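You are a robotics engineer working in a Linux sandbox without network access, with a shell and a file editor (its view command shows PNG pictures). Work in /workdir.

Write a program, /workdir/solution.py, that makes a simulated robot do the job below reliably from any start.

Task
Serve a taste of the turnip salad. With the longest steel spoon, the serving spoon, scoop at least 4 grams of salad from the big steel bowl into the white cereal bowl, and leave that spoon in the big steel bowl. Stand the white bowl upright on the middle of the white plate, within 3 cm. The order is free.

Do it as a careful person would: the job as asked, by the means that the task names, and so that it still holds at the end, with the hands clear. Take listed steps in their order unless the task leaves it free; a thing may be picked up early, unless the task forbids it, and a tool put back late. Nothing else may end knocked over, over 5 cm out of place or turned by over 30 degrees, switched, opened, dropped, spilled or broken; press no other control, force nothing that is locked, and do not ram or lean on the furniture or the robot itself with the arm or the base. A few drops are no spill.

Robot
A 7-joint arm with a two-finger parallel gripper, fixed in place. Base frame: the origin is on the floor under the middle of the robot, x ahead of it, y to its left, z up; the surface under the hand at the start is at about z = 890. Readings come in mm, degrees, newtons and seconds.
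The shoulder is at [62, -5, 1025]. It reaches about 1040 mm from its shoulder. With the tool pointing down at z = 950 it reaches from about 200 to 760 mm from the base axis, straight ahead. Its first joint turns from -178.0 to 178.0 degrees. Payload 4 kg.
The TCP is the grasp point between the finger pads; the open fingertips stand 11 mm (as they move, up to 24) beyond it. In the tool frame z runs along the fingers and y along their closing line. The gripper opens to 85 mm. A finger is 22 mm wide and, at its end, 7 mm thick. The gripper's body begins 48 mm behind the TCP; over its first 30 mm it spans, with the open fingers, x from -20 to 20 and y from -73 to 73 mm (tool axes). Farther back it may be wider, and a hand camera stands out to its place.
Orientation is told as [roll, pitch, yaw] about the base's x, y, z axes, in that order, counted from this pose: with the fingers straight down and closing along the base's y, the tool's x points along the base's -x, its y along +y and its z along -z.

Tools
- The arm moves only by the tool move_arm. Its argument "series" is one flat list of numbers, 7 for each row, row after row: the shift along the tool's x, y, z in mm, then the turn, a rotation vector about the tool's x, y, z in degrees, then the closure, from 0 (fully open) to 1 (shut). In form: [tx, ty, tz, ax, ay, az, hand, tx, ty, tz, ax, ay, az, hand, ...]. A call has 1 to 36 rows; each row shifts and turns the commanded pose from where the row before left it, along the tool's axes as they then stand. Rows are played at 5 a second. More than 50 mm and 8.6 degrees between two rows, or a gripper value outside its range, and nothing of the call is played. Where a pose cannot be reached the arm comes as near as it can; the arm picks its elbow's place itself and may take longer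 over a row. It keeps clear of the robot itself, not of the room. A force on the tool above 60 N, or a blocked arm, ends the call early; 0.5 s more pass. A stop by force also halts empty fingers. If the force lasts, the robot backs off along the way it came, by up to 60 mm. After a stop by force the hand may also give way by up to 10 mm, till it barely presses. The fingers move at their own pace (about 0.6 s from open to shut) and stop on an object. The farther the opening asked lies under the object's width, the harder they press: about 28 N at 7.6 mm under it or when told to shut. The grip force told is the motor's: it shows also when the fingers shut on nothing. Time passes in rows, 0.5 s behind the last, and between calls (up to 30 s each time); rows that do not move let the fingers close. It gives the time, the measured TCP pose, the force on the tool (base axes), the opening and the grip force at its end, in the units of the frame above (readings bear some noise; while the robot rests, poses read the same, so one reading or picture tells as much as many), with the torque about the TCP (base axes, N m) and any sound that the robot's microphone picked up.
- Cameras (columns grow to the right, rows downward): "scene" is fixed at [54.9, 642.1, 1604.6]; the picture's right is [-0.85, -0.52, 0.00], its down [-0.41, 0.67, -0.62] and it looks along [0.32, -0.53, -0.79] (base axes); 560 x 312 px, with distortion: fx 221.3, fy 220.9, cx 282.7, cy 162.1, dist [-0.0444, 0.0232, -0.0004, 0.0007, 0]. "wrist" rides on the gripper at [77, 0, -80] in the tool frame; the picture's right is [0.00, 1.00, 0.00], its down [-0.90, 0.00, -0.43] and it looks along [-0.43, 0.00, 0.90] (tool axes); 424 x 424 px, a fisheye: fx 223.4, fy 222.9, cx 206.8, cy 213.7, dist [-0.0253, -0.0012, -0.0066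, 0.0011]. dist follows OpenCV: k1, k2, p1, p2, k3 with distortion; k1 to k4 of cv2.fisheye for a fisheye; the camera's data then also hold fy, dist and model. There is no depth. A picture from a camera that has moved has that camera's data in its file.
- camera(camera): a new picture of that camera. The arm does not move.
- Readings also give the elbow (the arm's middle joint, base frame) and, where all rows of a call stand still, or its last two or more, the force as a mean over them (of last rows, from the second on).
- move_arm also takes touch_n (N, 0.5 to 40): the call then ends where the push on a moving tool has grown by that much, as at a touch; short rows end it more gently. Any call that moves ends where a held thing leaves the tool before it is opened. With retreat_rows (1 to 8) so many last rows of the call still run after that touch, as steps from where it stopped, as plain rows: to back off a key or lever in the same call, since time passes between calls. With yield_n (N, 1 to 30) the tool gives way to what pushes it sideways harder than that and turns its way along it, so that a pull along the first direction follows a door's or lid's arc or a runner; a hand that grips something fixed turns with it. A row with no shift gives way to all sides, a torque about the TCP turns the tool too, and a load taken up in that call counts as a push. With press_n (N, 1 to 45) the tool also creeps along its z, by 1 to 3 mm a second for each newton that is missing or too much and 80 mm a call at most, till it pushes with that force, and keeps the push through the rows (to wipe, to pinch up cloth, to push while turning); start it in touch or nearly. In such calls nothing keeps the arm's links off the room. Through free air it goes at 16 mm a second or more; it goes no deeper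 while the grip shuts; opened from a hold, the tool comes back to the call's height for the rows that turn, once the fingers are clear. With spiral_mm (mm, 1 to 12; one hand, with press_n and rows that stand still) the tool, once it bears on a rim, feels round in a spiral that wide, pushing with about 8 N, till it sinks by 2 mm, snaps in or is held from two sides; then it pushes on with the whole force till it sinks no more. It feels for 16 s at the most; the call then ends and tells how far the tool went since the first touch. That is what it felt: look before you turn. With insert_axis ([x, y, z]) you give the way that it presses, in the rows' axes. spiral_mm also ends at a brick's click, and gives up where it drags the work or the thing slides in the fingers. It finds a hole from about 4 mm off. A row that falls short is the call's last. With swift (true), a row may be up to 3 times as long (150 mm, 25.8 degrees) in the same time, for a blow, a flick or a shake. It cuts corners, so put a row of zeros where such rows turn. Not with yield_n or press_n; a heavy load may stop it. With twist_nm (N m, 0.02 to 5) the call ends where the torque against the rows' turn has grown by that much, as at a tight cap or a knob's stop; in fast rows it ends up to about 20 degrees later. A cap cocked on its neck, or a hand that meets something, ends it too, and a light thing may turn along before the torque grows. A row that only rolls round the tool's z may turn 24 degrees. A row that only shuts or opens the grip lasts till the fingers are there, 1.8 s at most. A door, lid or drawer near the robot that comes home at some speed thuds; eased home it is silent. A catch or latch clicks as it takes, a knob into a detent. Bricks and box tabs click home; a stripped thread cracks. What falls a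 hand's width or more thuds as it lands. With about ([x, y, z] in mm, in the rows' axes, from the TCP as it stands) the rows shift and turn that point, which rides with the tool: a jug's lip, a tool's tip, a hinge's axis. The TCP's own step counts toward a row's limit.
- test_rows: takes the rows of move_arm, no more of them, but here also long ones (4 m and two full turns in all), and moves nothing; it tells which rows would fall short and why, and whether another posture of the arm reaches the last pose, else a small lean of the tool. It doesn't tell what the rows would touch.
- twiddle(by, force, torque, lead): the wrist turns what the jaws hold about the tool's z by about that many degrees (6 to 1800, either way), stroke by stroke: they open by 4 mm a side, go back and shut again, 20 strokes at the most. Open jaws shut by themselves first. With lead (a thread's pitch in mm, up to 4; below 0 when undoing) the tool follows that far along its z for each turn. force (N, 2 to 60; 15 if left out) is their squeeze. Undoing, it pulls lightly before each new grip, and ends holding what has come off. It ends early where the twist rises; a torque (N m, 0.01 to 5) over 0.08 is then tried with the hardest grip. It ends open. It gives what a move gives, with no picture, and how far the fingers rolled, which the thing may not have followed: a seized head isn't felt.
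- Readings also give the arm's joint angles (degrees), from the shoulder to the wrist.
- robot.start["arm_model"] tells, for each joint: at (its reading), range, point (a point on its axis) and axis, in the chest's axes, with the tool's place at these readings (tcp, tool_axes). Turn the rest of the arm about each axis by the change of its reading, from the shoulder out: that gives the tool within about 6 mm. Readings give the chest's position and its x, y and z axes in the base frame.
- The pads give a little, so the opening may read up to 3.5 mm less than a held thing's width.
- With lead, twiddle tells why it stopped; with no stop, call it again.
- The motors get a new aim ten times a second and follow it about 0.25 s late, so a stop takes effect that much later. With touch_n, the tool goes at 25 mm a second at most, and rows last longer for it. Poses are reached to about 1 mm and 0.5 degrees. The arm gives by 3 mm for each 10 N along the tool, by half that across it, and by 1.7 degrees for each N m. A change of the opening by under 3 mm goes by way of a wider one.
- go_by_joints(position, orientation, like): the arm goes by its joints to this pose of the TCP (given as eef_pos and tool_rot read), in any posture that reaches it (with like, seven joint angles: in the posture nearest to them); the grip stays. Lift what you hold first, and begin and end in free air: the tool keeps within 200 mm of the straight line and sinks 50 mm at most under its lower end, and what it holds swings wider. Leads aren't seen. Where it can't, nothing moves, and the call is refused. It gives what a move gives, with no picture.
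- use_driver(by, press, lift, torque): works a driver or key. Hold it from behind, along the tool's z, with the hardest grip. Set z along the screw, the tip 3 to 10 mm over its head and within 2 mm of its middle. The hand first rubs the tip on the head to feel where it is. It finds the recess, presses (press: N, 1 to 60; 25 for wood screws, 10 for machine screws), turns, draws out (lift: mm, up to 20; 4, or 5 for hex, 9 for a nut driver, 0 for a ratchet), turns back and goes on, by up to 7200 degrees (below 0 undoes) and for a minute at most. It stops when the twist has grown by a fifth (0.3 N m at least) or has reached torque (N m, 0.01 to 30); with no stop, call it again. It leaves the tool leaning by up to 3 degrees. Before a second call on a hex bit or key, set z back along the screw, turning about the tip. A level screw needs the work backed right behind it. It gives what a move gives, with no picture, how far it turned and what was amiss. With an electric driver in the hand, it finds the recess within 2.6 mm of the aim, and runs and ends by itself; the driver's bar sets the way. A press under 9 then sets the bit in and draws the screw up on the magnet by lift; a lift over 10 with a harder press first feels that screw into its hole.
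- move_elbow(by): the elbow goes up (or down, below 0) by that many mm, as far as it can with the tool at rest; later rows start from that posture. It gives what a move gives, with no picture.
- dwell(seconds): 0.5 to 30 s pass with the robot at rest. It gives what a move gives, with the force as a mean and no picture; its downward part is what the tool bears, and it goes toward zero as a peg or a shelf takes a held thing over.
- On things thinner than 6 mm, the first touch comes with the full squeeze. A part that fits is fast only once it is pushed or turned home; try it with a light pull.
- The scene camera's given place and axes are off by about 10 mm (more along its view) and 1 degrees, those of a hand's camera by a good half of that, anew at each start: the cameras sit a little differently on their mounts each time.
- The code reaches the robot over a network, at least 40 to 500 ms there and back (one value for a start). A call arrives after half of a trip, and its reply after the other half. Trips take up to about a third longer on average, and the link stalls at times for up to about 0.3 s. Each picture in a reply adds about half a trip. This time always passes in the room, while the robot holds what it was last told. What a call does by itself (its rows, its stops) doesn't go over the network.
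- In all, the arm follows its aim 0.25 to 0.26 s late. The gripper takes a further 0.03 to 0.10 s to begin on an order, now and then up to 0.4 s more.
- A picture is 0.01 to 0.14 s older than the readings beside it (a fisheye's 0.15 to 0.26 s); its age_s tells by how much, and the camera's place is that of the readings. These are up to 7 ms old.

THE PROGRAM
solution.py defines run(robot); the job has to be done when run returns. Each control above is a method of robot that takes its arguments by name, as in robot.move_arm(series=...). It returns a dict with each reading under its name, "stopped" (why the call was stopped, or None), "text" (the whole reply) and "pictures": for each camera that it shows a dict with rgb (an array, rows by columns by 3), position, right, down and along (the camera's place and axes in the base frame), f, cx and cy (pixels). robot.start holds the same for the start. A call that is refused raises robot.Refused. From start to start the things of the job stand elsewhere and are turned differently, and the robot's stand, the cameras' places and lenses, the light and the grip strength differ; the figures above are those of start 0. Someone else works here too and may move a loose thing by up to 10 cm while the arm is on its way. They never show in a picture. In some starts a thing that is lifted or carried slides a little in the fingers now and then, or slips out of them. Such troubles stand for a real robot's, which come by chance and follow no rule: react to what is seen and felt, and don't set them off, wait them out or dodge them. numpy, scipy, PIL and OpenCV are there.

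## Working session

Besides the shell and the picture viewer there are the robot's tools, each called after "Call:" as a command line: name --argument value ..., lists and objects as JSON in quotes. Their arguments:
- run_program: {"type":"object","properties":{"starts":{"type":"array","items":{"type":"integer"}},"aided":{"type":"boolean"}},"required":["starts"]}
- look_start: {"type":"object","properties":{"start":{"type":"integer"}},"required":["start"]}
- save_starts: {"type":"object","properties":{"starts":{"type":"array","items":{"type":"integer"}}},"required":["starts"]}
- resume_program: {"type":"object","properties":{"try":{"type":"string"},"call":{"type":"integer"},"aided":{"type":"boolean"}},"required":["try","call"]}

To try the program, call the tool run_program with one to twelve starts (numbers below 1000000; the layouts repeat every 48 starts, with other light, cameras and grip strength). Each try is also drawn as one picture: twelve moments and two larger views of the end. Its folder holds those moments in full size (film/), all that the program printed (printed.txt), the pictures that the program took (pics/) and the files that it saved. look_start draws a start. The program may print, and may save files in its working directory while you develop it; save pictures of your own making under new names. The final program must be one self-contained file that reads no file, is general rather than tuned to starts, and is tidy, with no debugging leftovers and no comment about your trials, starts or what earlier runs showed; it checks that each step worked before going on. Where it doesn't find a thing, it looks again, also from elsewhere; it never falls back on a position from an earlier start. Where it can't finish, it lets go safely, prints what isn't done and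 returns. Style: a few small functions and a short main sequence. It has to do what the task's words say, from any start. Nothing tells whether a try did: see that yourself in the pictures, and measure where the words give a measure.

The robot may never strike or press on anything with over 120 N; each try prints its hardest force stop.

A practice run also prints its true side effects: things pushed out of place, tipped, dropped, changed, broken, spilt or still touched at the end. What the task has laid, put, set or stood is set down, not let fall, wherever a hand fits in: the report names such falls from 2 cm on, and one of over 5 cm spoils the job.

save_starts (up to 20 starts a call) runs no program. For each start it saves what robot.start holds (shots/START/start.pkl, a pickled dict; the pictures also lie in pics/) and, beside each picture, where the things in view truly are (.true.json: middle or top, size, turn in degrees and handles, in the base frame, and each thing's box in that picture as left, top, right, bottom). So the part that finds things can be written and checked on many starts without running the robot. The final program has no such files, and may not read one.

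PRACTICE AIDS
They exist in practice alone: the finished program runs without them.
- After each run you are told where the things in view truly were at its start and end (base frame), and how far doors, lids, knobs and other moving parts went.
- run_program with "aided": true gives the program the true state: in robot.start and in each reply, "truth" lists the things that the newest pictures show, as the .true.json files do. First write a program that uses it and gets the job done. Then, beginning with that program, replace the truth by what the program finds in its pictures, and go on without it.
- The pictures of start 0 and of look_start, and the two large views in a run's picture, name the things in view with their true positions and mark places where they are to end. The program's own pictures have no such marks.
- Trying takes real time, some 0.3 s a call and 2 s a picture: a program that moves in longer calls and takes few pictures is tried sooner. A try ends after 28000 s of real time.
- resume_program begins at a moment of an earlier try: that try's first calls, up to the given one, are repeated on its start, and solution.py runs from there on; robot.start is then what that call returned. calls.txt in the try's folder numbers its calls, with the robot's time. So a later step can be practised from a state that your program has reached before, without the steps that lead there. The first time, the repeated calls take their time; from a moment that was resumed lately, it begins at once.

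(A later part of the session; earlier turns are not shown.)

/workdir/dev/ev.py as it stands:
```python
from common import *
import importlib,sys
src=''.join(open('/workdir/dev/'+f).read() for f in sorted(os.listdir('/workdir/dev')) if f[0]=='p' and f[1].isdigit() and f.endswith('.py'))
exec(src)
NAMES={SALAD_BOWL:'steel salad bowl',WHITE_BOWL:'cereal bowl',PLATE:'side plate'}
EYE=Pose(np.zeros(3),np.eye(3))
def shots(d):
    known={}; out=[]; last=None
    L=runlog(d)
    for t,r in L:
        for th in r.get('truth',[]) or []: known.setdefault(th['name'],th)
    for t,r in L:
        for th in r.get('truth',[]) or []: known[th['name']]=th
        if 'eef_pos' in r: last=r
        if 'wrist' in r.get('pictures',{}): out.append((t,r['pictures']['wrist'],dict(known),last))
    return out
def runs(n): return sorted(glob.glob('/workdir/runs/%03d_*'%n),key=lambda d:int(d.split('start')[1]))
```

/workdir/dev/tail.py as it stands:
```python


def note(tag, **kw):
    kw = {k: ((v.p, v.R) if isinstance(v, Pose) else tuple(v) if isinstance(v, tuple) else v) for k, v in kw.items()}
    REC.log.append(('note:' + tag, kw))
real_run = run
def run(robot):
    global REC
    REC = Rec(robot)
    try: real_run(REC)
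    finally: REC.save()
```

```bash
cd /workdir/dev; ls; cat build.sh; wc -l p1_base.py p2_see.py p3_spoon.py p4_steps.py rec.py tail.py; cat p1_base.py
```

```text
build.sh
cal10.pkl
callno.py
common.py
diffp.py
ds.py
e1.py
e2.py
e3.py
e4.py
e5.py
ev.py
exp_head.py
kin.py
layouts.npy
lg.py
lib0.py
mkexp.py
mont.py
moved.py
old_p3.txt
old_p3_013.txt
old_p4.txt
old_p4_013.txt
out
p1_base.py
p2_see.py
p3_spoon.py
p4_steps.py
piv.py
piv2.py
rec.py
sh.sh
show.py
sim.py
sim2.py
slip.py
sol_013.py
sol_019.py
t1.py
t10.py
t11.py
t12.py
t13.py
t14.py
t15.py
t16.py
t17.py
t18.py
t19.py
t2.py
t20.py
t21.py
t22.py
t23.py
t24.py
t25.py
t26.py
t27.py
t28.py
t29.py
t3.py
t30.py
t31.py
t32.py
t33.py
t34.py
t35.py
t36.py
t37.py
t38.py
t39.py
t4.py
t40.py
t41.py
t42.py
t43.py
t44.py
t45.py
t46.py
t5.py
t6.py
t7.py
t8.py
t9.py
tail.py
top.py
topv.py
weigh.py
x1.py
cd /workdir/dev; cat p[0-9]_*.py rec.py tail.py > ../solution.py; cd ..; python -c "import solution"
  185 p1_base.py
  144 p2_see.py
  198 p3_spoon.py
  435 p4_steps.py
   18 rec.py
   11 tail.py
  991 total
"""Serve a taste of salad into the white bowl, and stand that bowl on the plate.

Lengths are in mm and angles in degrees, in the robot's base frame. All seeing is done with the wrist camera.
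"""
from collections import namedtuple
from functools import cache, partial
from itertools import product

import cv2
import numpy as np
from scipy import ndimage, optimize
from scipy.spatial.transform import Rotation

UP = np.array([0., 0., 1.])
TABLE = 890.
SHOULDER = np.array([62., -5., 1025.])
HAND = 309.5
WRIST_RANGE = 722.
MOST_LEFT = 78.
CAMERA = np.array([77., 0., -80.])
FINGERTIP = 22.7
TOOL_DOWN = np.diag([-1., 1., -1.])


class Unfinished(Exception):
    """A step could not be done."""


class Slipped(Exception):
    """The fingers have lost the spoon, or hold it badly."""


# ---------------------------------------------------------------- geometry

def turn(axis, angle):
    return Rotation.from_euler(axis, angle, degrees=True).as_matrix()


def heading(angle):
    angle = np.radians(angle)
    return np.stack([np.cos(angle), np.sin(angle), 0 * angle], -1)


def bearing(point):
    return np.degrees(np.arctan2(point[1] - SHOULDER[1], point[0] - SHOULDER[0]))


def radius(point):
    return np.hypot(point[0] - SHOULDER[0], point[1] - SHOULDER[1])


def around(angle, distance, height=0.):
    """The point at this bearing and distance from the shoulder, this high over the table."""
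    return SHOULDER * [1, 1, 0] + distance * heading(angle) + (TABLE + height) * UP


def wrapped(angle):
    return (angle + 180) % 360 - 180


def tool(yaw, lean=0., roll=0.):
    """Tool axes with the camera on the side of yaw, the fingers leaning that way and rolled across it."""
    return turn('ZXY', [yaw, roll, -lean]) @ np.diag([1., -1., -1.])


class Pose(namedtuple('Pose', 'p R')):
    """A place and its axes."""

    def __matmul__(self, other):
        return Pose(self.at(other.p), self.R @ other.R)

    def at(self, points):
        return self.p + points @ self.R.T

    def inverse(self):
        return Pose(-self.p @ self.R, self.R.T)

    def shifted(self, by):
        return Pose(self.p + by, self.R)

    def polar(self):
        yaw, roll, pitch = Rotation.from_matrix(self.R @ np.diag([1., -1., -1.])).as_euler('ZXY', degrees=True)
        angle = bearing(self.p)
        return np.array([angle, radius(self.p), self.p[2] - TABLE, wrapped(yaw - angle), -pitch, roll])


def wrist(pose):
    return pose.at(-HAND * UP)


def in_reach(pose, nearest=245.):
    """The tool pose, moved in or out until the wrist is neither too far from the shoulder nor close over it."""
    outward = heading(bearing(pose.p))
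    while np.linalg.norm(wrist(pose) - SHOULDER) > WRIST_RANGE and radius(pose.p) > 300:
        pose = pose.shifted(-2 * outward)
    while radius(wrist(pose)) < nearest:
        pose = pose.shifted(2 * outward)
    return pose


def vantage(point, distance, yaw, lean):
    """The tool pose whose camera has this point in the middle of the part of its picture that the hand leaves."""
    axes = tool(bearing(point) + yaw, lean)
    return in_reach(Pose(point - distance * axes[:, 2] - axes @ CAMERA, axes))


# ---------------------------------------------------------------- the arm

class Arm:
    """Moves the tool by poses, and keeps the commanded pose and the last readings."""

    def __init__(self, robot):
        self.robot, self.reading, self.closure = robot, robot.start, 0.
        self.pose, self.mount = self.measured, Pose(np.zeros(3), np.eye(3))

    @property
    def measured(self):
        axes = turn('xyz', self.reading['tool_rot']) @ TOOL_DOWN
        return Pose(np.array(self.reading['eef_pos'], float), axes)

    @property
    def opening(self):
        return self.reading['opening']

    def go(self, *poses, step=30., swing=7., rest=0, **options):
        """Go straight from pose to pose, by step mm and swing degrees a row. True if nothing stopped the arm."""
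        rows = []
        for goal in poses:
            spin = Rotation.from_matrix(self.pose.R.T @ goal.R).as_rotvec(degrees=True)
            way = goal.p - self.pose.p
            count = int(max(np.linalg.norm(way) / step, np.linalg.norm(spin) / swing)) + 1
            for i in range(count):
                axes = self.pose.R @ Rotation.from_rotvec(spin * i / count, degrees=True).as_matrix()
                rows.append([*(way @ axes / count), *(spin / count), self.closure])
            self.pose = goal
        rows += [[0] * 6 + [self.closure]] * rest
        for first in range(0, len(rows), 36):
            self.reading = self.robot.move_arm(series=np.ravel(rows[first:first + 36]).tolist(), **options)
            if self.reading['stopped'] or any(key.startswith('out of reach') for key in self.reading):
                self.pose = self.measured
                return False
        return True

    def travel(self, goal, **options):
        """Go to a pose in a wide arc round the shoulder, never turning the camera past the robot's side."""
        start, end = self.pose.polar(), goal.polar()
        change = np.abs(end - start)
        count = int(max(np.linalg.norm(goal.p - self.pose.p) / 22, (change[0] + change[3]) / 5, *change[4:] / 5)) + 2
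        path = [in_reach(Pose(around(angle, distance, height), tool(angle + yaw, lean, roll)), nearest=340)
                for angle, distance, height, yaw, lean, roll in np.linspace(start, end, count)[1:-1]]
        if not self.go(*path, goal, **options):
            return False
        if abs((self.reading['elbow'] - SHOULDER) @ heading(bearing(wrist(goal)) + 90)) > 60:
            self.reading = self.robot.move_elbow(by=200)
        return True

    def jump(self, goal):
        """Go by the joints, into the posture with the elbow up and the last joint in the middle of its range."""
        angles = Rotation.from_matrix(goal.R @ TOOL_DOWN).as_euler('xyz', degrees=True)
        try:
            self.reading = self.robot.go_by_joints(position=goal.p.tolist(), orientation=angles.tolist(),
                                                   like=[bearing(wrist(goal)), 10, 0, 80, 0, 65, 0])
        except self.robot.Refused:
            return False
        self.pose = self.measured if self.reading['stopped'] else goal
        return not self.reading['stopped']

    def shift(self, by, **options):
        return self.go(self.pose.shifted(by), **options)

    def grip(self, opening):
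        self.closure = 1 - opening / 85
        self.go(rest=3)

    def load(self):
        """The weight on the tool, in newtons."""
        self.reading = self.robot.dwell(seconds=1.)
        return -self.reading['mean force'][2]

    def look(self, pose=None):
        """A wrist picture from this pose, or from where the tool is, taken at rest."""
        if pose and not self.travel(pose) and self.closure == 0 and not self.reading['stopped']:
            self.jump(pose)
        self.go(rest=1)
        return View(self.robot.camera(camera='wrist')['pictures']['wrist'], self.mount, self.opening)
```

```bash
cd /workdir/dev; cat p2_see.py
```

```text
# ---------------------------------------------------------------- pictures

class View:
    """A wrist camera picture that is read at points of the room."""

    def __init__(self, picture, mount, opening):
        self.picture = picture
        axes = np.column_stack([picture[name] for name in ('right', 'down', 'along')])
        self.told = Pose(np.array(picture['position'], float), axes)
        self.pose = self.told @ mount
        self.rgb = cv2.GaussianBlur(picture['rgb'].astype(np.float32), (0, 0), 0.7)
        warm = self.rgb[(self.rgb[..., 0] > 80) & (self.rgb[..., 2] < 0.8 * self.rgb[..., 0])]
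        self.wood = np.median(warm, axis=0) if len(warm) else np.array([210., 165., 115.])
        rows, columns = np.indices(self.rgb.shape[:2])
        aside, below = np.abs(columns - picture['cx']), rows - picture['cy']
        hand = (below > 18 + 0.6 * np.maximum(aside - 50 - opening, 0)) & ~((opening > 80) & (aside < 55) & (below < 125))
        self.rgb[hand | (np.hypot(aside, below) > picture['f'])] = np.nan

    def pixels(self, points):
        """The columns and rows at which these points show in the fisheye."""
        lens = self.picture
        x, y, z = np.moveaxis(self.pose.inverse().at(points), -1, 0)
        off_axis = np.hypot(x, y) + 1e-9
        angle = np.minimum(np.arctan2(off_axis, z), 1.3)
        scale = angle * np.polyval([*lens['dist'][::-1], 1], angle ** 2) / off_axis
        return np.array([lens['cx'] + lens['f'] * x * scale, lens['cy'] + lens['fy'] * y * scale])

    def colours(self, points):
        """The colours at these points; NaN outside the picture and behind the hand."""
        where = self.pixels(points)[::-1]
        return np.stack([ndimage.map_coordinates(self.rgb[..., c], where, order=1, cval=np.nan) for c in range(3)], -1)

    def paleness(self, colours):
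        """0 for the hue of the table's wood, 1 for white or grey."""
        return ((colours[..., 2] + 8) / (colours[..., 0] + 8) - self.wood[2] / self.wood[0]) / 0.25

    def not_wood(self, points):
        """0 where the table shows, also in shade or glare, and 1 where something grey or dark does."""
        colours = self.colours(points)
        cold = (0.75 - (colours[..., 0] - colours[..., 2]) / (self.wood[0] - self.wood[2])) / 0.4
        dark = (0.6 - colours[..., 0] / self.wood[0]) / 0.2
        return np.clip(np.maximum(np.minimum(self.paleness(colours), cold), dark), 0, 1)


def level_grid(centre, height, reach, cell):
    """Points of a level square round centre, this high over the table; rows run along y, columns along x."""
    x, y = np.meshgrid(*[np.arange(-reach, reach + cell / 2, cell)] * 2)
    return np.stack([centre[0] + x, centre[1] + y, np.full_like(x, TABLE + height)], -1)


def match(field, pattern):
    """How well the pattern fits the field, for every place of its middle."""
    return cv2.filter2D(field, -1, pattern, borderType=cv2.BORDER_CONSTANT)


def shade(colours):
    """Colours on a scale on which equal steps are equal contrasts."""
    return np.log(colours + 25)


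# ---------------------------------------------------------------- bowls and plate

# slant: from how far aside, for each mm of height, the near rim still shows against the table.
Vessel = namedtuple('Vessel', 'name radius height slant')
SALAD_BOWL = Vessel('steel bowl', 121.7, 126., 0.3)
WHITE_BOWL = Vessel('white bowl', 75.2, 68., 0.25)
PLATE = Vessel('plate', 100.6, 20., 1.2)
VESSELS = (SALAD_BOWL, WHITE_BOWL, PLATE)


def vessel_scores(view, vessel, centre, reach):
    """Places round centre, and for each how much it looks like the vessel's middle (0 to 1), by rim and filling."""
    cell = 3.
    grid = level_grid(centre, vessel.height, reach + vessel.radius, cell)
    colours = view.colours(grid)
    down, across = np.gradient(ndimage.gaussian_filter(shade(colours), (0.6, 0.6, 0), truncate=2), axis=(0, 1))
    edges = np.nan_to_num(((across + 1j * down) ** 2).sum(-1))
    edges /= np.abs(edges) + 0.05 ** 2
    span = np.arange(-vessel.radius // cell - 3, vessel.radius // cell + 5) * cell
    spokes = span + 1j * span[:, None]
    ring = np.exp(-((np.abs(spokes) - vessel.radius) / 3.5) ** 2 + 2j * np.angle(spokes))
    ring /= np.abs(ring).sum()
    rim = match(edges.real, ring.real) + match(edges.imag, ring.imag)
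    if vessel is SALAD_BOWL:
        filling = (ndimage.uniform_filter(np.abs(edges), 5) > 0.6) & (view.paleness(colours) < 0.6)
    else:
        filling = (view.paleness(colours) > 0.5) & (colours[..., 2] > 0.85 * view.wood[2])
    disc = np.abs(spokes) < 0.85 * vessel.radius
    return grid, rim * np.minimum(1, 1.6 * match(filling.astype(float), disc / disc.sum()))


def rim_points(view, vessel, centre, band):
    """The sharpest edge within band of where the rim should be, on each of many spokes that show one."""
    spokes = heading(np.arange(0., 360., 4.))
    radii = vessel.radius + np.arange(-band, band + 0.1, 0.4)
    middle = np.array([*centre[:2], TABLE + vessel.height])
    warmth = shade(view.colours(middle + spokes[:, None] * radii[:, None])) @ [0.5, 0, -1]
    sharpness = np.gradient(warmth, axis=1)
    eye = view.pose.p - middle
    clear = (sharpness.max(axis=1) > 0.005) & (spokes @ eye - vessel.radius < vessel.slant * eye[2])
    return middle + spokes[clear] * radii[sharpness[clear].argmax(axis=1), None]


def spot_vessel(view, vessel, near, reach):
    """The vessel's foot point within reach of near, and how well it shows."""
    grid, scores = vessel_scores(view, vessel, near, reach)
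    scores[np.linalg.norm((grid - near)[..., :2], axis=-1) > reach] = 0
    centre = grid.reshape(-1, 3)[scores.argmax()]
    points = rim_points(view, vessel, centre, 7)[:, :2]
    if len(points) > 20:
        centre = optimize.least_squares(lambda c: np.linalg.norm(points - c, axis=1) - vessel.radius,
                                        centre[:2], loss='cauchy').x
    return np.array([*centre[:2], TABLE]), scores.max()


def fit_mount(views, places):
    """How the camera sits off its told pose, from the white rims in several views, and the misfit that is left."""
    vessels, best, spread = (WHITE_BOWL, PLATE), np.zeros(10), np.repeat([6., 0.5, 100.], [3, 3, 4])

    def mount_of(numbers):
        return Pose(numbers[:3], Rotation.from_rotvec(numbers[3:6], degrees=True).as_matrix())

    def misfits(numbers):
        for told, index, rays in sightings:
            camera, vessel = told @ mount_of(numbers), vessels[index]
            rays = rays @ camera.R.T
            points = camera.p + rays * (TABLE + vessel.height - camera.p[2]) / rays[:, 2:]
            centre = places[vessel][:2] + numbers[6 + 2 * index:8 + 2 * index]
            yield np.linalg.norm(points[:, :2] - centre, axis=1) - vessel.radius

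    for band, least in ((12, 0.3), (6, 0.45)):
        sightings = []
        for view, (index, vessel) in product(views, enumerate(vessels)):
            view.pose = view.told @ mount_of(best)
            centre, score = spot_vessel(view, vessel, places[vessel], 40)
            if score > least:
                sightings.append((view.told, index, view.pose.inverse().at(rim_points(view, vessel, centre, band))))
        best = optimize.least_squares(lambda numbers: np.concatenate([*misfits(numbers), numbers / spread]),
                                      best, loss='soft_l1').x
    if sum(index == 0 for _, index, _ in sightings) < len(views):
        return mount_of(best), np.inf
    return mount_of(best), max(np.median(np.abs(part)) for part in misfits(best))
```

```bash
cd /workdir/dev; cat p3_spoon.py
```

```text
# ---------------------------------------------------------------- the spoon
# The spoon's own frame lies on the table under its middle, with x toward the head and z up.

HEAD = np.array([93.5, 0., 18.])
TIP = np.array([133., 0., 21.])


def on_handle(x):
    """The point on the handle's back, this far along the spoon."""
    return np.stack([x, 0 * x, np.interp(x, [-90, -65, -35, 15, 35], [3, 6.5, 12, 19.5, 21.5])], -1)


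@cache
def head_outline(margin):
    x, y, _ = heading(np.linspace(-145, 145, 40)).T
    return HEAD + np.column_stack([(38.3 + margin) * x, (28 + margin - 2.6 * x) * y, 3.2 * x])


@cache
def spoon_outline(margin):
    """Points round the spoon, margin outside its edge."""
    along = np.linspace(-124, 44, 22)
    half = np.outer(np.interp(along, [-75, -35, 15], [8, 6.2, 4.4]) + margin, [0, 1, 0])
    end = on_handle(-124.5) + (8 + margin) * heading(np.linspace(120, 240, 7))
    return np.vstack([on_handle(along) + half, on_handle(along) - half, end, head_outline(margin)])


def lying(x, y, yaw):
    """The spoon on the table."""
    return Pose(np.array([x, y, TABLE]), turn('z', yaw))


def resting(bowl, yaw, ahead, aside, height):
    """The spoon with its head on the salad, this far off the steel bowl's middle, and its handle on the rim."""
    to_rim = ahead + np.sqrt(max(116 ** 2 - aside ** 2, 0))
    pitch = np.degrees(np.arctan2(SALAD_BOWL.height - height, to_rim)) + 4.3
    return pitched(bowl + turn('z', yaw) @ [ahead, aside, height], HEAD, yaw, pitch)


def pitched(place, point, yaw, pitch):
    """The spoon with this point of it at the place, its head down by pitch."""
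    axes = turn('ZY', [yaw, pitch])
    return Pose(place - axes @ point, axes)


def yaw_of(pose):
    return np.degrees(np.arctan2(pose.R[1, 0], pose.R[0, 0]))


def outline_score(view, spoon, band):
    """How much the picture's edges run along the spoon's outline: about 0.7 on the spoon and 0 by chance."""
    edge, outward = spoon_outline(0), spoon_outline(band) - spoon_outline(0)
    steps = np.array([outward, np.cross(outward, UP)])
    shades = shade(view.colours(spoon.at(np.array([edge + steps, edge - steps]))))
    across, along = ((shades[0] - shades[1]) ** 2).sum(-1)
    return np.nansum((across - along) / (across + along + 0.03)) / max(np.isfinite(across + along).sum(), 36)


def fit_spoon(views, pose_of, *ranges):
    """Of the poses that pose_of makes from numbers in and near these ranges, the one that fits best, and its score."""
    def misfit(numbers, band):
        spoon = pose_of(*numbers)
        return -np.mean([outline_score(view, spoon, band) for view in views])

    best = np.array(min(product(*ranges), key=partial(misfit, band=3.5)), float)
    for band in (3.5, 1.5):
        simplex = best + band / 2 * np.eye(len(best) + 1, len(best), -1)
        best = optimize.minimize(misfit, best, band, 'Nelder-Mead', options={'initial_simplex': simplex, 'xatol': 0.2}).x
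    return pose_of(*best), -misfit(best, 1.5)


def span(middle, reach, step):
    return middle + np.arange(-reach, reach + step / 2, step)


def refit(view, spoon):
    """The spoon lying on the table very near this pose, and its score."""
    return fit_spoon([view], lying, span(spoon.p[0], 4, 4), span(spoon.p[1], 4, 4), span(yaw_of(spoon), 2, 2))


def steeliness(view, spoon):
    """How well the outline parts something grey from the bare table (0 to 1), and less if the head has no shine."""
    inside, outside = (view.not_wood(spoon.at(spoon_outline(margin))) for margin in (-3, 4.5))
    parted = np.sum((inside - outside > 0.3) & (outside < 0.5)) / max(np.isfinite(inside + outside).sum(), 70)
    head = view.colours(spoon.at(np.vstack([head_outline(margin) for margin in (-8, -14, -20)])))
    return parted * np.interp(np.std(np.nan_to_num(shade(head[:, 2]), nan=5)), [0.04, 0.12], [0.3, 1])


def spot_spoon(view, near, reach):
    """The pose of the serving spoon lying on the table within reach of near, and how well it shows."""
    cell, half = 3., 52
    grid = level_grid(near, 12, reach + 140, cell)
    marks = np.nan_to_num(view.not_wood(grid), nan=0.3)
    guesses = []
    for yaw in range(0, 360, 5):
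        pattern = np.zeros((2 * half + 1, 2 * half + 1))
        for margin, weight in ((-3.5, 1), (9, -1)):
            x, y, _ = np.round(spoon_outline(margin) @ turn('z', yaw).T / cell).astype(int).T
            np.add.at(pattern, (y + half, x + half), weight)
        scores = match(marks - 0.3, pattern)
        guesses.append((scores.max(), *grid.reshape(-1, 3)[scores.argmax(), :2], yaw))
    fits = [refit(view, lying(*guess[1:])) for guess in sorted(guesses, reverse=True)[:5]]
    return max(((spoon, (score + steeliness(view, spoon)) / 2) for spoon, score in fits), key=lambda fit: fit[1])


def spoon_roll(view, spoon):
    """How far the spoon lies rolled to its side, from the skew of its head in a close view along it."""
    def rolled(numbers):
        axes = turn('x', numbers[2])
        return spoon @ Pose(HEAD - axes @ HEAD + [*numbers[:2], 0], axes)

    def misfits(numbers, edge):
        outline = view.pixels(rolled(numbers).at(head_outline(0)))
        along, off = np.gradient(outline, axis=1), edge - outline
        return (off[0] * along[1] - off[1] * along[0]) / np.hypot(*along)

    best = np.zeros(3)
    for band in (9, 5, 3):
        spokes = rolled(best).at(np.stack([head_outline(margin) for margin in span(0, band, 0.25)], 1))
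        colours = view.colours(spokes)
        wood_beyond = np.clip(1 - np.roll(view.paleness(colours), -6, axis=1), 0.05, 1)
        sharpness = np.nan_to_num(np.linalg.norm(np.gradient(shade(colours), axis=1), axis=-1) * wood_beyond)
        edge = view.pixels(spokes[np.arange(len(spokes)), sharpness.argmax(axis=1)])
        best = optimize.least_squares(misfits, best, loss='cauchy', f_scale=0.7, args=(edge,)).x
    return np.clip(1.15 * best[2], -16, 16) if abs(best[2]) > 5 else 0.


def clearance_map(view, spoon):
    """A function that tells how far points of the table are from any other thing, edge or hidden part."""
    cell = 2.
    grid = level_grid(spoon.p, 25, 300, cell)
    green = np.nan_to_num(shade(view.colours(grid))[..., 1])
    glass_rims = np.abs(green - ndimage.median_filter(green, 7)) > 0.04
    taken = glass_rims | ~(view.not_wood(grid) < 0.7)
    rays = grid - view.pose.p
    x, y, _ = np.moveaxis(spoon.inverse().at(grid + rays * 13 / -rays[..., 2:]), -1, 0)
    taken &= ~((np.abs(x) < 150) & (np.abs(y) < 24) | (np.hypot(x - HEAD[0], y) < 56))
    labels, _ = ndimage.label(taken, np.ones((3, 3)))
    taken &= np.bincount(labels.ravel())[labels] > 9
    distances = cell * ndimage.distance_transform_edt(~taken)
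    return lambda points: ndimage.map_coordinates(distances, (points - grid[0, 0]).T[1::-1] / cell, order=0)


# ---------------------------------------------------------------- ways to hold the spoon
# The flat handle is held by its edges. It rolls over between the fingers unless they are square to it, so skew
# grips only slide the spoon over the table. Off the table only the fingertips get at it, and take it where it is
# wide; for scooping it is gripped anew, deep in the fingers and near the head.

PINCH, SCOOPING, NECK = -10., 15., 25.
ASTRIDE = 26.
# side: 0 with the camera toward the head, 180 toward the handle's end.
Grip = namedtuple('Grip', 'along side lean roll')
SKEW_GRIPS = tuple(Grip(NECK, side, lean, roll)
                   for side in (0, 180) for lean in range(0, 51, 10) for roll in range(-35, 36, 5))


def square_grips(roll):
    """The grips that are square to a spoon with this roll, the best first."""
    return tuple(Grip(PINCH, side, lean, -roll if side else roll) for lean in (30, 35, 40, 45, 20, 50, 10, 55)
                 for side in (0, 180) if lean <= 45 or not side)


def grip_pose(grip):
    """The tool in the spoon's frame, astride the handle, the lowest fingertip on the table."""
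    axes, pinch = tool(*grip[1:]), on_handle(grip.along)
    lowest = 11 * abs(axes[2, 0]) + (ASTRIDE / 2 + 7) * abs(axes[2, 1])
    return Pose(pinch + ((pinch[2] - lowest) / -axes[2, 2] - FINGERTIP) * axes[:, 2], axes)


@cache
def wrist_points(grips):
    return np.array([wrist(grip_pose(grip)) for grip in grips])


def spare_reach(spoon, grips):
    """By how much each grip is within the arm's reach, with room to rise, and within the last joint's range."""
    turned = wrapped(yaw_of(spoon) - bearing(spoon.p) + np.array([grip.side for grip in grips]))
    spare = WRIST_RANGE - np.linalg.norm(spoon.at(wrist_points(grips)) + 45 * UP - SHOULDER, axis=1)
    return np.where(np.abs(turned) < 125, spare, -1000)


def plan_slide(spoon, clearance):
    """The best way to slide the spoon to where a square grip reaches it: the grip for that, and the place."""
    here, effort = spare_reach(spoon, SKEW_GRIPS), np.array([abs(grip.roll) + 0.1 * grip.lean for grip in SKEW_GRIPS])
    start, plans = np.array([*spoon.p[:2], yaw_of(spoon)]), []
    for move in np.array([*product(span(0, 120, 30), span(0, 120, 30), span(0, 60, 10))]):
        way = [lying(*start + part * move) for part in (0.25, 0.5, 0.75, 1)]
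        room = min(clearance(pose.at(spoon_outline(0))).min() for pose in way)
        efforts = np.where(np.minimum(here, spare_reach(way[-1], SKEW_GRIPS)) > 0, effort, np.inf)
        if room > 10 and np.isfinite(efforts.min()) and move.any():
            gain = min(spare_reach(way[-1], square_grips(0)).max(), 50) + 0.7 * min(room, 30)
            cost = efforts.min() + np.linalg.norm(move * [0.05, 0.05, 0.1]) - gain
            plans.append((cost, SKEW_GRIPS[efforts.argmin()], way[-1]))
    if not plans:
        raise Unfinished('the spoon lies out of reach')
    return min(plans, key=lambda plan: plan[0])[1:]
```

```bash
cd /workdir/dev; cat p4_steps.py; cat rec.py tail.py
```

```text
# ---------------------------------------------------------------- finding things

def overview(angle):
    angle = np.clip(angle, -110., MOST_LEFT)
    return Pose(around(angle, 335, 320), tool(angle, 10))


def get_ready(arm):
    """Turn the camera to the outside, where the last joint has room both ways."""
    start = bearing(arm.pose.p)
    if not any(arm.jump(overview(angle)) for angle in (start, 0.7 * start, 0.4 * start, start + 20, start - 20)):
        raise Unfinished('the arm finds no way into its working posture')


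def rim_of(places, vessel):
    return places[vessel] + vessel.height * UP


def look_down_on(arm, places, vessel):
    yaw, lean = (-60, 0) if radius(places[vessel]) < 450 else (0, 8)
    return arm.look(vantage(rim_of(places, vessel), 290, yaw, lean))


def survey(arm):
    """Where the two bowls and the plate stand. Looks at a doubtful one from above, and to either side for the rest."""
    places, scores, inspected = {}, dict.fromkeys(VESSELS, 0.3), []
    sweep = [bearing(arm.pose.p) + side for side in (0, 35, -35, 70, -70)]
    while min(scores.values()) < 0.6:
        doubtful = [vessel for vessel, place in places.items()
                    if scores[vessel] < 0.6 and all(np.linalg.norm(place - other) > 60 for other in inspected)]
        if doubtful:
            inspected.append(places[doubtful[0]])
            view = look_down_on(arm, places, doubtful[0])
        elif sweep:
            view = arm.look(overview(sweep.pop(0)))
        else:
            break
        sightings = [spot_vessel(view, vessel, view.pose.p, 420) for vessel in VESSELS]
        for vessel, (place, score) in zip(VESSELS, sightings):
            if score > scores[vessel] and all(score >= rival or np.linalg.norm(place - at) > 60 for at, rival in sightings):
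                places[vessel], scores[vessel] = place, score
    if min(scores.values()) < 0.45:
        raise Unfinished(f'the {min(scores, key=scores.get).name} is not to be found')
    return places


def calibrate(arm, places):
    """Learn how the camera sits on the hand, by looking at the white bowl from three sides."""
    for _ in range(3):
        locate(arm, places, WHITE_BOWL)
        views = [arm.look(vantage(rim_of(places, WHITE_BOWL), distance, yaw, 0))
                 for distance, yaw in ((200, -80), (320, 45), (200, 85))]
        mount, misfit = fit_mount(views, places)
        note('calib', mount=mount, misfit=misfit)
        if misfit < 1.3:
            arm.mount = mount
            return
    raise Unfinished('the camera could not be calibrated')


def stands_there(view, places, vessel, within):
    """Whether a view of a part of the vessel has it within this much of its place. If elsewhere, notes the place."""
    place, score = spot_vessel(view, vessel, places[vessel], 120)
    note('stands', vessel=vessel.name, place=place, score=score)
    if np.linalg.norm(place - places[vessel]) < within:
        return score > 0.07
    if score > 0.2:
        places[vessel] = place
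    return False


def locate(arm, places, vessel):
    """Correct a vessel's place by a look from right above it, and give that view; search if it is not there."""
    for _ in range(4):
        view = look_down_on(arm, places, vessel)
        before, (places[vessel], score) = places[vessel], spot_vessel(view, vessel, places[vessel], 120)
        note('locate', vessel=vessel.name, place=places[vessel], score=score)
        if score < 0.45:
            places.update(survey(arm))
        elif np.linalg.norm(places[vessel] - before) < 25:
            return view
    raise Unfinished(f'the {vessel.name} is lost from view')


def find_spoon(arm, places, near):
    """The serving spoon on the table. Looks where it was last seen, if anywhere, and then all over."""
    middle = np.mean([bearing(place) for place in places.values()])
    spots = [around(middle + side, distance) for distance, side in
             ((790, 0), (790, 22), (790, -22), (560, 0), (560, 30), (560, -30), (380, 20), (380, -20))]
    for spot in ([] if near is None else [near]) + spots:
        lean = 20 if radius(spot) > 600 else 0
        spoon, score = spot_spoon(arm.look(vantage(spot, 390, 0, lean)), spot, 230)
        for _ in range(2):
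            if score < 0.36:
                break
            before, (spoon, score) = spoon, spot_spoon(arm.look(vantage(spoon.p, 300, 0, lean)), spoon.p, 110)
            if score > 0.5 and np.linalg.norm(spoon.p - before.p) < 30:
                note('spoon', spoon=spoon, score=score)
                return spoon
    raise Unfinished('the serving spoon is not to be found')


# ---------------------------------------------------------------- taking the spoon

def holds_spoon(arm):
    """Whether the fingers have the handle by its edges; on its flats, or empty, they close further."""
    return 6.5 < arm.opening < 16


def let_go(arm, opening):
    """Open the fingers this far, draw them clear and open them fully."""
    arm.grip(opening)
    clear = arm.pose.shifted(-35 * arm.pose.R[:, 2] + 10 * UP)
    arm.go(clear, in_reach(clear.shifted(35 * UP)), step=20)
    arm.grip(85)


def still_there(arm, spoon):
    seen, score = refit(arm.look(), spoon)
    note('still', spoon=seen, off=np.linalg.norm(seen.p - spoon.p), score=score)
    return np.linalg.norm(seen.p - spoon.p) < 15 and score > 0.4


def pinch_spoon(arm, spoon, grip):
    """Go down astride the handle until a finger feels the table, and grip. False if the spoon is not there."""
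    astride = spoon @ grip_pose(grip)
    arm.travel(in_reach(astride.shifted(75 * UP)))
    arm.grip(ASTRIDE)
    if not (arm.go(astride.shifted(28 * UP), step=5, touch_n=4) and still_there(arm, spoon)):
        return False
    arm.go(astride.shifted(-7 * UP), step=2.5, touch_n=3)
    on_table = arm.measured.p[2] < astride.p[2] + 5
    arm.shift(2 * UP)
    if not (on_table and still_there(arm, spoon)):
        return False
    arm.grip(0)
    note('gripped')
    return True


def slide_spoon(arm, spoon):
    """Slide the spoon over the table toward where a square grip reaches it. Gives where to look for it."""
    view = arm.look(vantage(around(bearing(spoon.p), radius(spoon.p) - 70), 400, 0, 18))
    grip, place = plan_slide(spoon, clearance_map(view, spoon))
    note('plan', grip=grip, place=place)
    if pinch_spoon(arm, spoon, grip) and arm.opening > 1.5:
        arm.shift(3 * UP)
        arm.go(place @ spoon.inverse() @ arm.pose, step=5, swing=2, touch_n=6)
        arm.shift(-2 * UP)
        note('slid')
    let_go(arm, ASTRIDE)
    return place.p


def look_for_roll(arm, spoon):
    """The spoon's roll, seen along it from the end that is nearer to the robot."""
    head = spoon.at(HEAD)
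    roll = spoon_roll(arm.look(vantage(head, 215, (yaw_of(spoon) - bearing(head) + 90) % 180 - 90, 35)), spoon)
    note('roll', spoon=spoon, roll=roll)
    return roll


def lift_spoon(arm, spoon, grip):
    """Pick the spoon off the table. Gives its pose in the tool's frame, or None with the hand clear."""
    if pinch_spoon(arm, spoon, grip) and holds_spoon(arm):
        gripped, roll = arm.pose, -grip.roll if grip.side else grip.roll
        axes, pinch = turn('x', roll), on_handle(PINCH)
        held = arm.measured.inverse() @ spoon @ Pose(pinch - axes @ pinch, axes)
        arm.shift(12 * UP, step=4, rest=1)
        if holds_spoon(arm):
            arm.go(*[in_reach(gripped.shifted(height * UP)) for height in (70, 130, 190)], step=18)
        note('up')
        if holds_spoon(arm):
            return held
        if arm.opening > 1.5:
            put_back(arm, gripped)
    let_go(arm, ASTRIDE)
    return None


def put_back(arm, gripped):
    """Lay a spoon that has rolled over in the fingers back where it was gripped."""
    arm.travel(in_reach(gripped.shifted(max(arm.pose.p[2] - gripped.p[2], 12) * UP)), step=18, swing=4)
    arm.go(gripped.shifted(12 * UP), step=5, touch_n=4)
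    arm.go(gripped.shifted(2 * UP), step=3, touch_n=3)


def fetch_spoon(arm, places, near):
    """Find the spoon on the table and bring it over the steel bowl. Gives its pose in the tool's frame."""
    for _ in range(12):
        spoon = find_spoon(arm, places, near)
        near = spoon.p
        grips = square_grips(look_for_roll(arm, spoon) if spare_reach(spoon, square_grips(0)).max() > -25 else 0)
        grip = next((grip for grip, spare in zip(grips, spare_reach(spoon, grips)) if spare > 0), None)
        if grip is None:
            near = slide_spoon(arm, spoon)
            continue
        note('grip', grip=grip)
        held = lift_spoon(arm, spoon, grip)
        if held:
            return regauge(arm, hold_over_bowl(arm, places, held), held)
    raise Unfinished('the serving spoon could not be gripped')


def check_hold(arm):
    if arm.opening < 1.5:
        raise Slipped


def hold_over_bowl(arm, places, held):
    """Carry the spoon over the steel bowl, and look down."""
    view = arm.look(vantage(rim_of(places, SALAD_BOWL), 265, -90 if held.R[0, 0] > 0 else 90, 15))
    check_hold(arm)
    return view


def regauge(arm, view, held):
    """The spoon's pose in the tool's frame after its head may have tipped down between the fingertips."""
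    def tipped(aside, tip):
        return arm.measured @ Pose(np.array([0, aside, 0]), turn('y', tip * held.R[1, 1])) @ held

    spoon, score = fit_spoon([view], tipped, [0], span(18, 24, 2))
    note('regauge', spoon=spoon, score=score, was=tipped(0, 0))
    return arm.measured.inverse() @ spoon if score > 0.3 else held


# ---------------------------------------------------------------- serving

# Paths of the spoon's tip: how far ahead of a bowl's middle, how high over the table, and the pitch, head down.
SCOOP = [(-45, 100, 50), (-10, 55, 47), (20, 37, 43), (46, 34, 38), (60, 62, 31), (64, 98, 21), (58, 140, 9),
         (50, 180, -2), (42, 212, -6)]
CARRY = (42, 195, -6)
POUR = [(42, 125, -4), (25, 60, 30), (8, 42, 62), (0, 45, 80)]
LAY = [(72, 190, 15), (72, 110, 22), (72, 35, 22)]
# Square millimetres of the white bowl's floor that about 7 g of salad cover.
ENOUGH = 1500


def spoon_heading(place):
    """The spoon points to the robot's right at a bowl, and inward where the wrist would else be too far left."""
    limit = MOST_LEFT + 9
    room = radius(place) * np.sin(np.radians(limit - bearing(place)))
    return min(bearing(place) - 90, limit - 180 + np.degrees(np.arcsin(np.clip(room / 270, 0, 1))))


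def along_path(held, place, path):
    """The tool poses that lead the spoon's tip along a path at the bowl that stands at this place."""
    yaw = spoon_heading(place)
    return [pitched(place + ahead * heading(yaw) + height * UP, TIP, yaw, pitch) @ held.inverse()
            for ahead, height, pitch in path]


def lay_in_bowl(arm, places, held):
    """Lay the spoon into the steel bowl, its head on the salad and its handle on the rim."""
    for _ in range(5):
        if stands_there(hold_over_bowl(arm, places, held), places, SALAD_BOWL, 15):
            above, low, under = along_path(held, places[SALAD_BOWL], LAY)
            if arm.go(above) and arm.go(low, step=5, touch_n=3):
                arm.go(under, step=2.5, touch_n=2.5)
                note('laid', spoon=arm.measured @ held, tip=(arm.measured @ held).at(TIP)[2] - TABLE)
                return let_go(arm, 36)
            check_hold(arm)
    raise Unfinished('the spoon could not be laid into the steel bowl')


def spoon_in_bowl(arm, places):
    """The pose of the spoon if it rests in the steel bowl, else None. Two views tell how deep its head lies."""
    for _ in range(2):
        bowl, yaw = places[SALAD_BOWL], spoon_heading(places[SALAD_BOWL])
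        above = vantage(resting(bowl, yaw, 25, 0, 70).p, 240, yaw - bearing(bowl), 5)
        view = arm.look(above)
        if stands_there(view, places, SALAD_BOWL, 8):
            break
        locate(arm, places, SALAD_BOWL)
    aside = arm.look(above.shifted((110 if radius(bowl) < 400 else -110) * heading(bearing(bowl))))
    spoon, score = fit_spoon([view, aside], partial(resting, bowl),
                             span(yaw, 16, 2), span(16, 42, 7), span(0, 30, 5), span(56, 12, 12))
    note('resting', spoon=spoon, score=score)
    return spoon if score > 0.27 else None


def take_from_bowl(arm, spoon, widest):
    """Grip the resting spoon deep in the fingers, where its handle is narrow. Gives its pose in the tool's frame."""
    deep = spoon @ Pose(on_handle(SCOOPING), tool(0, 30))
    arm.go(deep.shifted(-55 * deep.R[:, 2]))
    arm.grip(40)
    arm.go(deep, step=5, touch_n=4)
    arm.grip(0)
    note('regripped')
    if not holds_spoon(arm) or arm.opening > widest:
        raise Slipped
    return arm.measured.inverse() @ spoon


def scoop(arm, places, held):
    """Push the head under the salad and raise it level. True if the arm went the whole way."""
    entry, *path = along_path(held, places[SALAD_BOWL], SCOOP)
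    done = arm.go(entry, step=15, swing=5) and arm.go(*path, step=8, swing=3, rest=3)
    check_hold(arm)
    return done


def pour(arm, places, held):
    """Carry the spoonful to the white bowl and, if that is seen under it, tip it in."""
    for _ in range(3):
        above, level, *tipping = along_path(held, places[WHITE_BOWL], [CARRY] + POUR)
        arrived = arm.travel(above, step=18, swing=4) and arm.go(level, step=12)
        check_hold(arm)
        if arrived and stands_there(arm.look(), places, WHITE_BOWL, 12):
            arm.go(*tipping, step=12, swing=5, rest=4)
            note('poured')
            arm.go(*tipping[-2::-1], level, above, step=20)
            return
        arm.go(above)


def salad_area(view, bowl):
    """How many square millimetres the salad covers in the white bowl."""
    grid = level_grid(bowl, 12, 50, 1.)
    area = np.sum((np.linalg.norm(grid - bowl, axis=-1) < 50) & (view.paleness(view.colours(grid)) < 0.35))
    note('area', area=area)
    return area


def serve(arm, places):
    """Scoop salad into the white bowl until there is enough, and leave the spoon in the steel bowl."""
    spoon, lost_at, served = None, None, False
    locate(arm, places, SALAD_BOWL)
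    for attempt in range(8):
        try:
            held = take_from_bowl(arm, spoon, widest=9.7 + 0.25 * attempt) if spoon else fetch_spoon(arm, places, lost_at)
            if spoon and scoop(arm, places, held):
                pour(arm, places, held)
            lay_in_bowl(arm, places, held)
        except Slipped:
            note('SLIPPED')
            lost_at = around(bearing(arm.pose.p), radius(arm.pose.p))
            let_go(arm, 36)
        if spoon:
            view = locate(arm, places, WHITE_BOWL)
            served = salad_area(view, places[WHITE_BOWL]) > ENOUGH
        spoon = spoon_in_bowl(arm, places)
        if spoon and served:
            return
    raise Unfinished('the spoon is not in the steel bowl' if served else 'the white bowl holds too little salad')


# ---------------------------------------------------------------- the white bowl

BOWL_LIFT = 45.


def rim_grip(place):
    """The tool pose that pinches the wall of the white bowl standing here: on its left, or if it is far, its near side."""
    yaw = bearing(place) + np.interp(radius(place), [400, 600], [0, 80])
    axes = tool(yaw, 0, -19)
    return Pose(place + 73 * heading(yaw + 90) + WHITE_BOWL.height * UP + 10 * axes[:, 2], axes)


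def lift_bowl(arm, places):
    """Pinch the white bowl's wall and raise it a little. False if the bowl is not there or does not come along."""
    pinch = rim_grip(places[WHITE_BOWL])
    arm.grip(42)
    arm.travel(pinch.shifted(-100 * pinch.R[:, 2]))
    for pose, pace in ((pinch.shifted(-48 * pinch.R[:, 2]), {}), (pinch, {'step': 5, 'touch_n': 6})):
        if not (arm.go(pose, **pace) and stands_there(arm.look(), places, WHITE_BOWL, 8)):
            return False
    arm.grip(0)
    arm.shift(BOWL_LIFT * UP, step=6)
    note('bowl up')
    return arm.opening > 3


def set_down(arm):
    """Lower what is held until it touches, and on until the hand no longer bears it."""
    arm.shift((TABLE + 20 - arm.pose.p[2]) * UP, step=3, touch_n=3)
    for _ in range(8):
        load = arm.load()
        note('down', load=load, z=arm.measured.p[2])
        if load < 0.6:
            break
        arm.shift(-1.2 * UP)


def carry_to_plate(arm, places):
    """Carry the white bowl low over the table and set it on the plate. If that is not seen, set it back."""
    home = arm.pose
    for _ in range(3):
        arm.travel(rim_grip(places[PLATE]).shifted(BOWL_LIFT * UP), step=12, swing=3)
        if arm.opening < 3:
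            return False
        if stands_there(arm.look(), places, PLATE, 8):
            set_down(arm)
            return True
    arm.travel(home, step=12, swing=3)
    set_down(arm)
    return False


def stand_on_plate(arm, places):
    """Stand the white bowl on the middle of the plate."""
    for _ in range(5):
        locate(arm, places, PLATE)
        locate(arm, places, WHITE_BOWL)
        placed = lift_bowl(arm, places) and carry_to_plate(arm, places)
        let_go(arm, 42)
        if placed:
            view = locate(arm, places, PLATE)
            places[WHITE_BOWL], score = spot_vessel(view, WHITE_BOWL, places[PLATE], 120)
            note('off', off=np.linalg.norm(places[WHITE_BOWL] - places[PLATE]), score=score)
            if score > 0.45 and np.linalg.norm(places[WHITE_BOWL] - places[PLATE]) < 22:
                return
    raise Unfinished('the white bowl is not on the middle of the plate')


def run(robot):
    arm = Arm(robot)
    try:
        get_ready(arm)
        places = survey(arm)
        note('survey', places={v.name: p for v, p in places.items()})
        calibrate(arm, places)
    except (Unfinished, robot.Refused) as trouble:
        print(f'Nothing is done: {trouble}.')
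        return
    for job, step in (('Serving the salad', serve), ('Standing the white bowl on the plate', stand_on_plate)):
        try:
            step(arm, places)
        except (Unfinished, robot.Refused) as trouble:
            print(f'{job} is not done: {trouble}.')
            if 1.5 < arm.opening < 20:
                set_down(arm)
            let_go(arm, 42)


import pickle
class Rec:
    def __init__(s, robot):
        s.r = robot; s.start = robot.start; s.Refused = robot.Refused; s.log = [('start', robot.start)]; s.tag = ''; s.last = robot.start; s.known = {}
        s.seen(robot.start)
    def seen(s, r):
        s.last = r
        for t in r.get('truth', []) or []: s.known[t['name']] = t
    def __getattr__(s, name):
        def call(**kw):
            import inspect
            tag = '/'.join(f.function for f in inspect.stack()[1:6][::-1] if f.function not in ('run', 'main', 'call', '<module>', 'real_run'))
            r = getattr(s.r, name)(**kw); s.log.append((tag + s.tag, r)); s.seen(r); return r
        return call
    def note(s, tag, v): s.log.append(('note', {tag: v}))
    def save(s): pickle.dump(s.log, open('log.pkl', 'wb'))


def note(tag, **kw):
    kw = {k: ((v.p, v.R) if isinstance(v, Pose) else tuple(v) if isinstance(v, tuple) else v) for k, v in kw.items()}
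    REC.log.append(('note:' + tag, kw))
real_run = run
def run(robot):
    global REC
    REC = Rec(robot)
    try: real_run(REC)
    finally: REC.save()
```

```bash
cd /workdir/dev; cat t37.py; echo ------; cat ds.py | head -60; echo -----; cat moved.py; cat sh.sh; ls /workdir /workdir/runs 2>/dev/null | head -80
```

```text
exec(open('t36.py').read().split('T_=[]')[0])
T=[];F=[]
for x in dataset((13,16,17,18,19)):
    if x['kind']!='find_spoon': continue
    v=View(x['pic'],x['mount'],85); tp=toolpose(x['last']); near=v.pose.p+tp.R[:,2]*(v.pose.p[2]-TABLE)/-tp.R[2,2]
    th=x['known']['serving spoon']; c=np.array(th['centre']); d=np.linalg.norm((near-c)[:2]); t=0
    if c[2]>930: continue
    for f,sc in cands(v,near,230):
        sc=round(float(sc+steeliness(v,f))/2,2)
        if np.linalg.norm((f.p-c)[:2])<25 and abs(wrapped(yaw_of(f)-th['yaw']))<10: t=max(t,sc)
        elif np.linalg.norm((f.p-c)[:2])>60: F.append((sc,x['s'],x['n'],int(frac(v,f)[1])))
    if d<260: T.append((t,x['s'],x['n'],round(d)))
print(len(T),sorted(T)[:9]); print(sorted(set(F))[-5:]); print(sorted(set(f for f in F if f[3]>75))[-5:])
------
from ev import *
import ev
def dataset(nums=(13,16)):
    for n in nums:
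        for d in runs(n):
            L=runlog(d); mount=EYE; known={}; first={}; last=None; cnt={}
            for t,r in L:
                if not t.startswith('note'):
                    for th in r.get('truth',[]) or []: first.setdefault(th['name'],th)
            known=dict(first)
            for t,r in L:
                if t=='note:calib': mount=Pose(*r['mount'])
                if t.startswith('note'): continue
                for th in r.get('truth',[]) or []: known[th['name']]=th
                if 'eef_pos' in r: last=r
                if 'wrist' in r.get('pictures',{}):
                    k=[w for w in t.split('/') if w not in('look','serve')]; k=k[-1] if k else ''
                    cnt[k]=cnt.get(k,0)+1
                    yield dict(s=d.split('start')[1],kind=k,pic=r['pictures']['wrist'],mount=mount,known=dict(known),last=last,n=cnt[k])
def centre(x,ves): 
    th=x['known'].get({'steel bowl':'steel salad bowl','white bowl':'cereal bowl','plate':'side plate'}[ves.name])
    return None if th is None else np.array([*th['centre'][:2],TABLE])
def toolpose(r): return Pose(np.array(r['eef_pos']),turn('xyz',r['tool_rot'])@TOOL_DOWN)
-----
from ev import *
import sys
for d in runs(int(sys.argv[1])):
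    first={}; prev={}; out=''
    for t,r in runlog(d):
        if t.startswith('note'): continue
        for th in r.get('truth',[]) or []:
            if th['name'] in('serving spoon','small glass prep bowl') or 'centre' not in th: continue
            c=np.array(th['centre']); n=th['name']
            if n in prev and np.linalg.norm(c-prev[n])>4 and not(n=='cereal bowl' and 'plate' in t): out+=' [%.0fs %s %s %s]'%(r['time_s'],t.split('/')[1][:12] if '/' in t else t,n[:9],np.round(c-prev[n]).astype(int).tolist()); prev[n]=c
            prev.setdefault(n,c)
    if out: print(d[-8:],out)
s=$1; shift; echo == $s; python lg.py $s "$@" | grep -v -E 'STOP.*force on the tool changed|survey|calib' | sed 's/ 890|/|/; s/ 0 0)/)/g; s/ -0)/)/g; s/ 0)/)/g; s/vessel=//; s/spoon=//;s/, 901\]/]/; s/, 890\]/]/; s/place=//; s/score=//; s/ was=([^)]*)//; s/op 8[45].[0-9]//; s/, /,/g; s/  */ /g; s/(1 is at the shoulder)//; s/None row [0-9]* (row//' | cut -c1-110
/workdir:
dev
pics
runs
shots
solution.py
start0

/workdir/runs:
004_start23
005_start23
006_start34
007_start28
008_start23
009_start1
009_start11
009_start13
009_start17
009_start18
009_start2
009_start25
009_start29
009_start37
009_start4
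009_start40
009_start7
010_start48
010_start49
010_start50
010_start51
010_start52
010_start53
010_start54
010_start55
010_start56
010_start57
010_start58
010_start59
011_start1
011_start55
011_start57
012_start1
012_start11
012_start2
012_start25
012_start37
012_start57
013_start1
013_start11
013_start2
013_start25
013_start37
013_start57
014_start11
015_start1
016_start102
016_start104
016_start108
016_start109
016_start116
016_start118
016_start122
016_start136
016_start137
016_start138
016_start139
016_start141
017_start150
017_start170
018_start157
018_start184
018_start189
019_start199
019_start205
019_start214
019_start217
019_start221
019_start222
019_start226
019_start228
```

```bash
cd /workdir/dev; time timeout 550 python sim2.py 6 13 26 40 45 2>&1 | tail -30
```

```text
s side back mast J4 J6 J7 rows raised
6 -140 63 82 128 112 156 1224 3 fetch_spoon/slide_spoon/let_go
40 -95 25 80 115 107 145 1144 1 and_on_plate/carry_to_plate/travel
45 -90 25 99 117 107 139 1184 2 lay_in_bowl/let_go/grip
13 -79 25 79 116 108 148 1137 2 and_on_plate/carry_to_plate/travel
max [ 140   63   99  128  112  156 1224    3] median [  90   25   82  117  107  148 1144    2] mast [79 80 82 87 99] J3 128
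real	0m7.158s
user	0m7.119s
sys	0m0.076s
```

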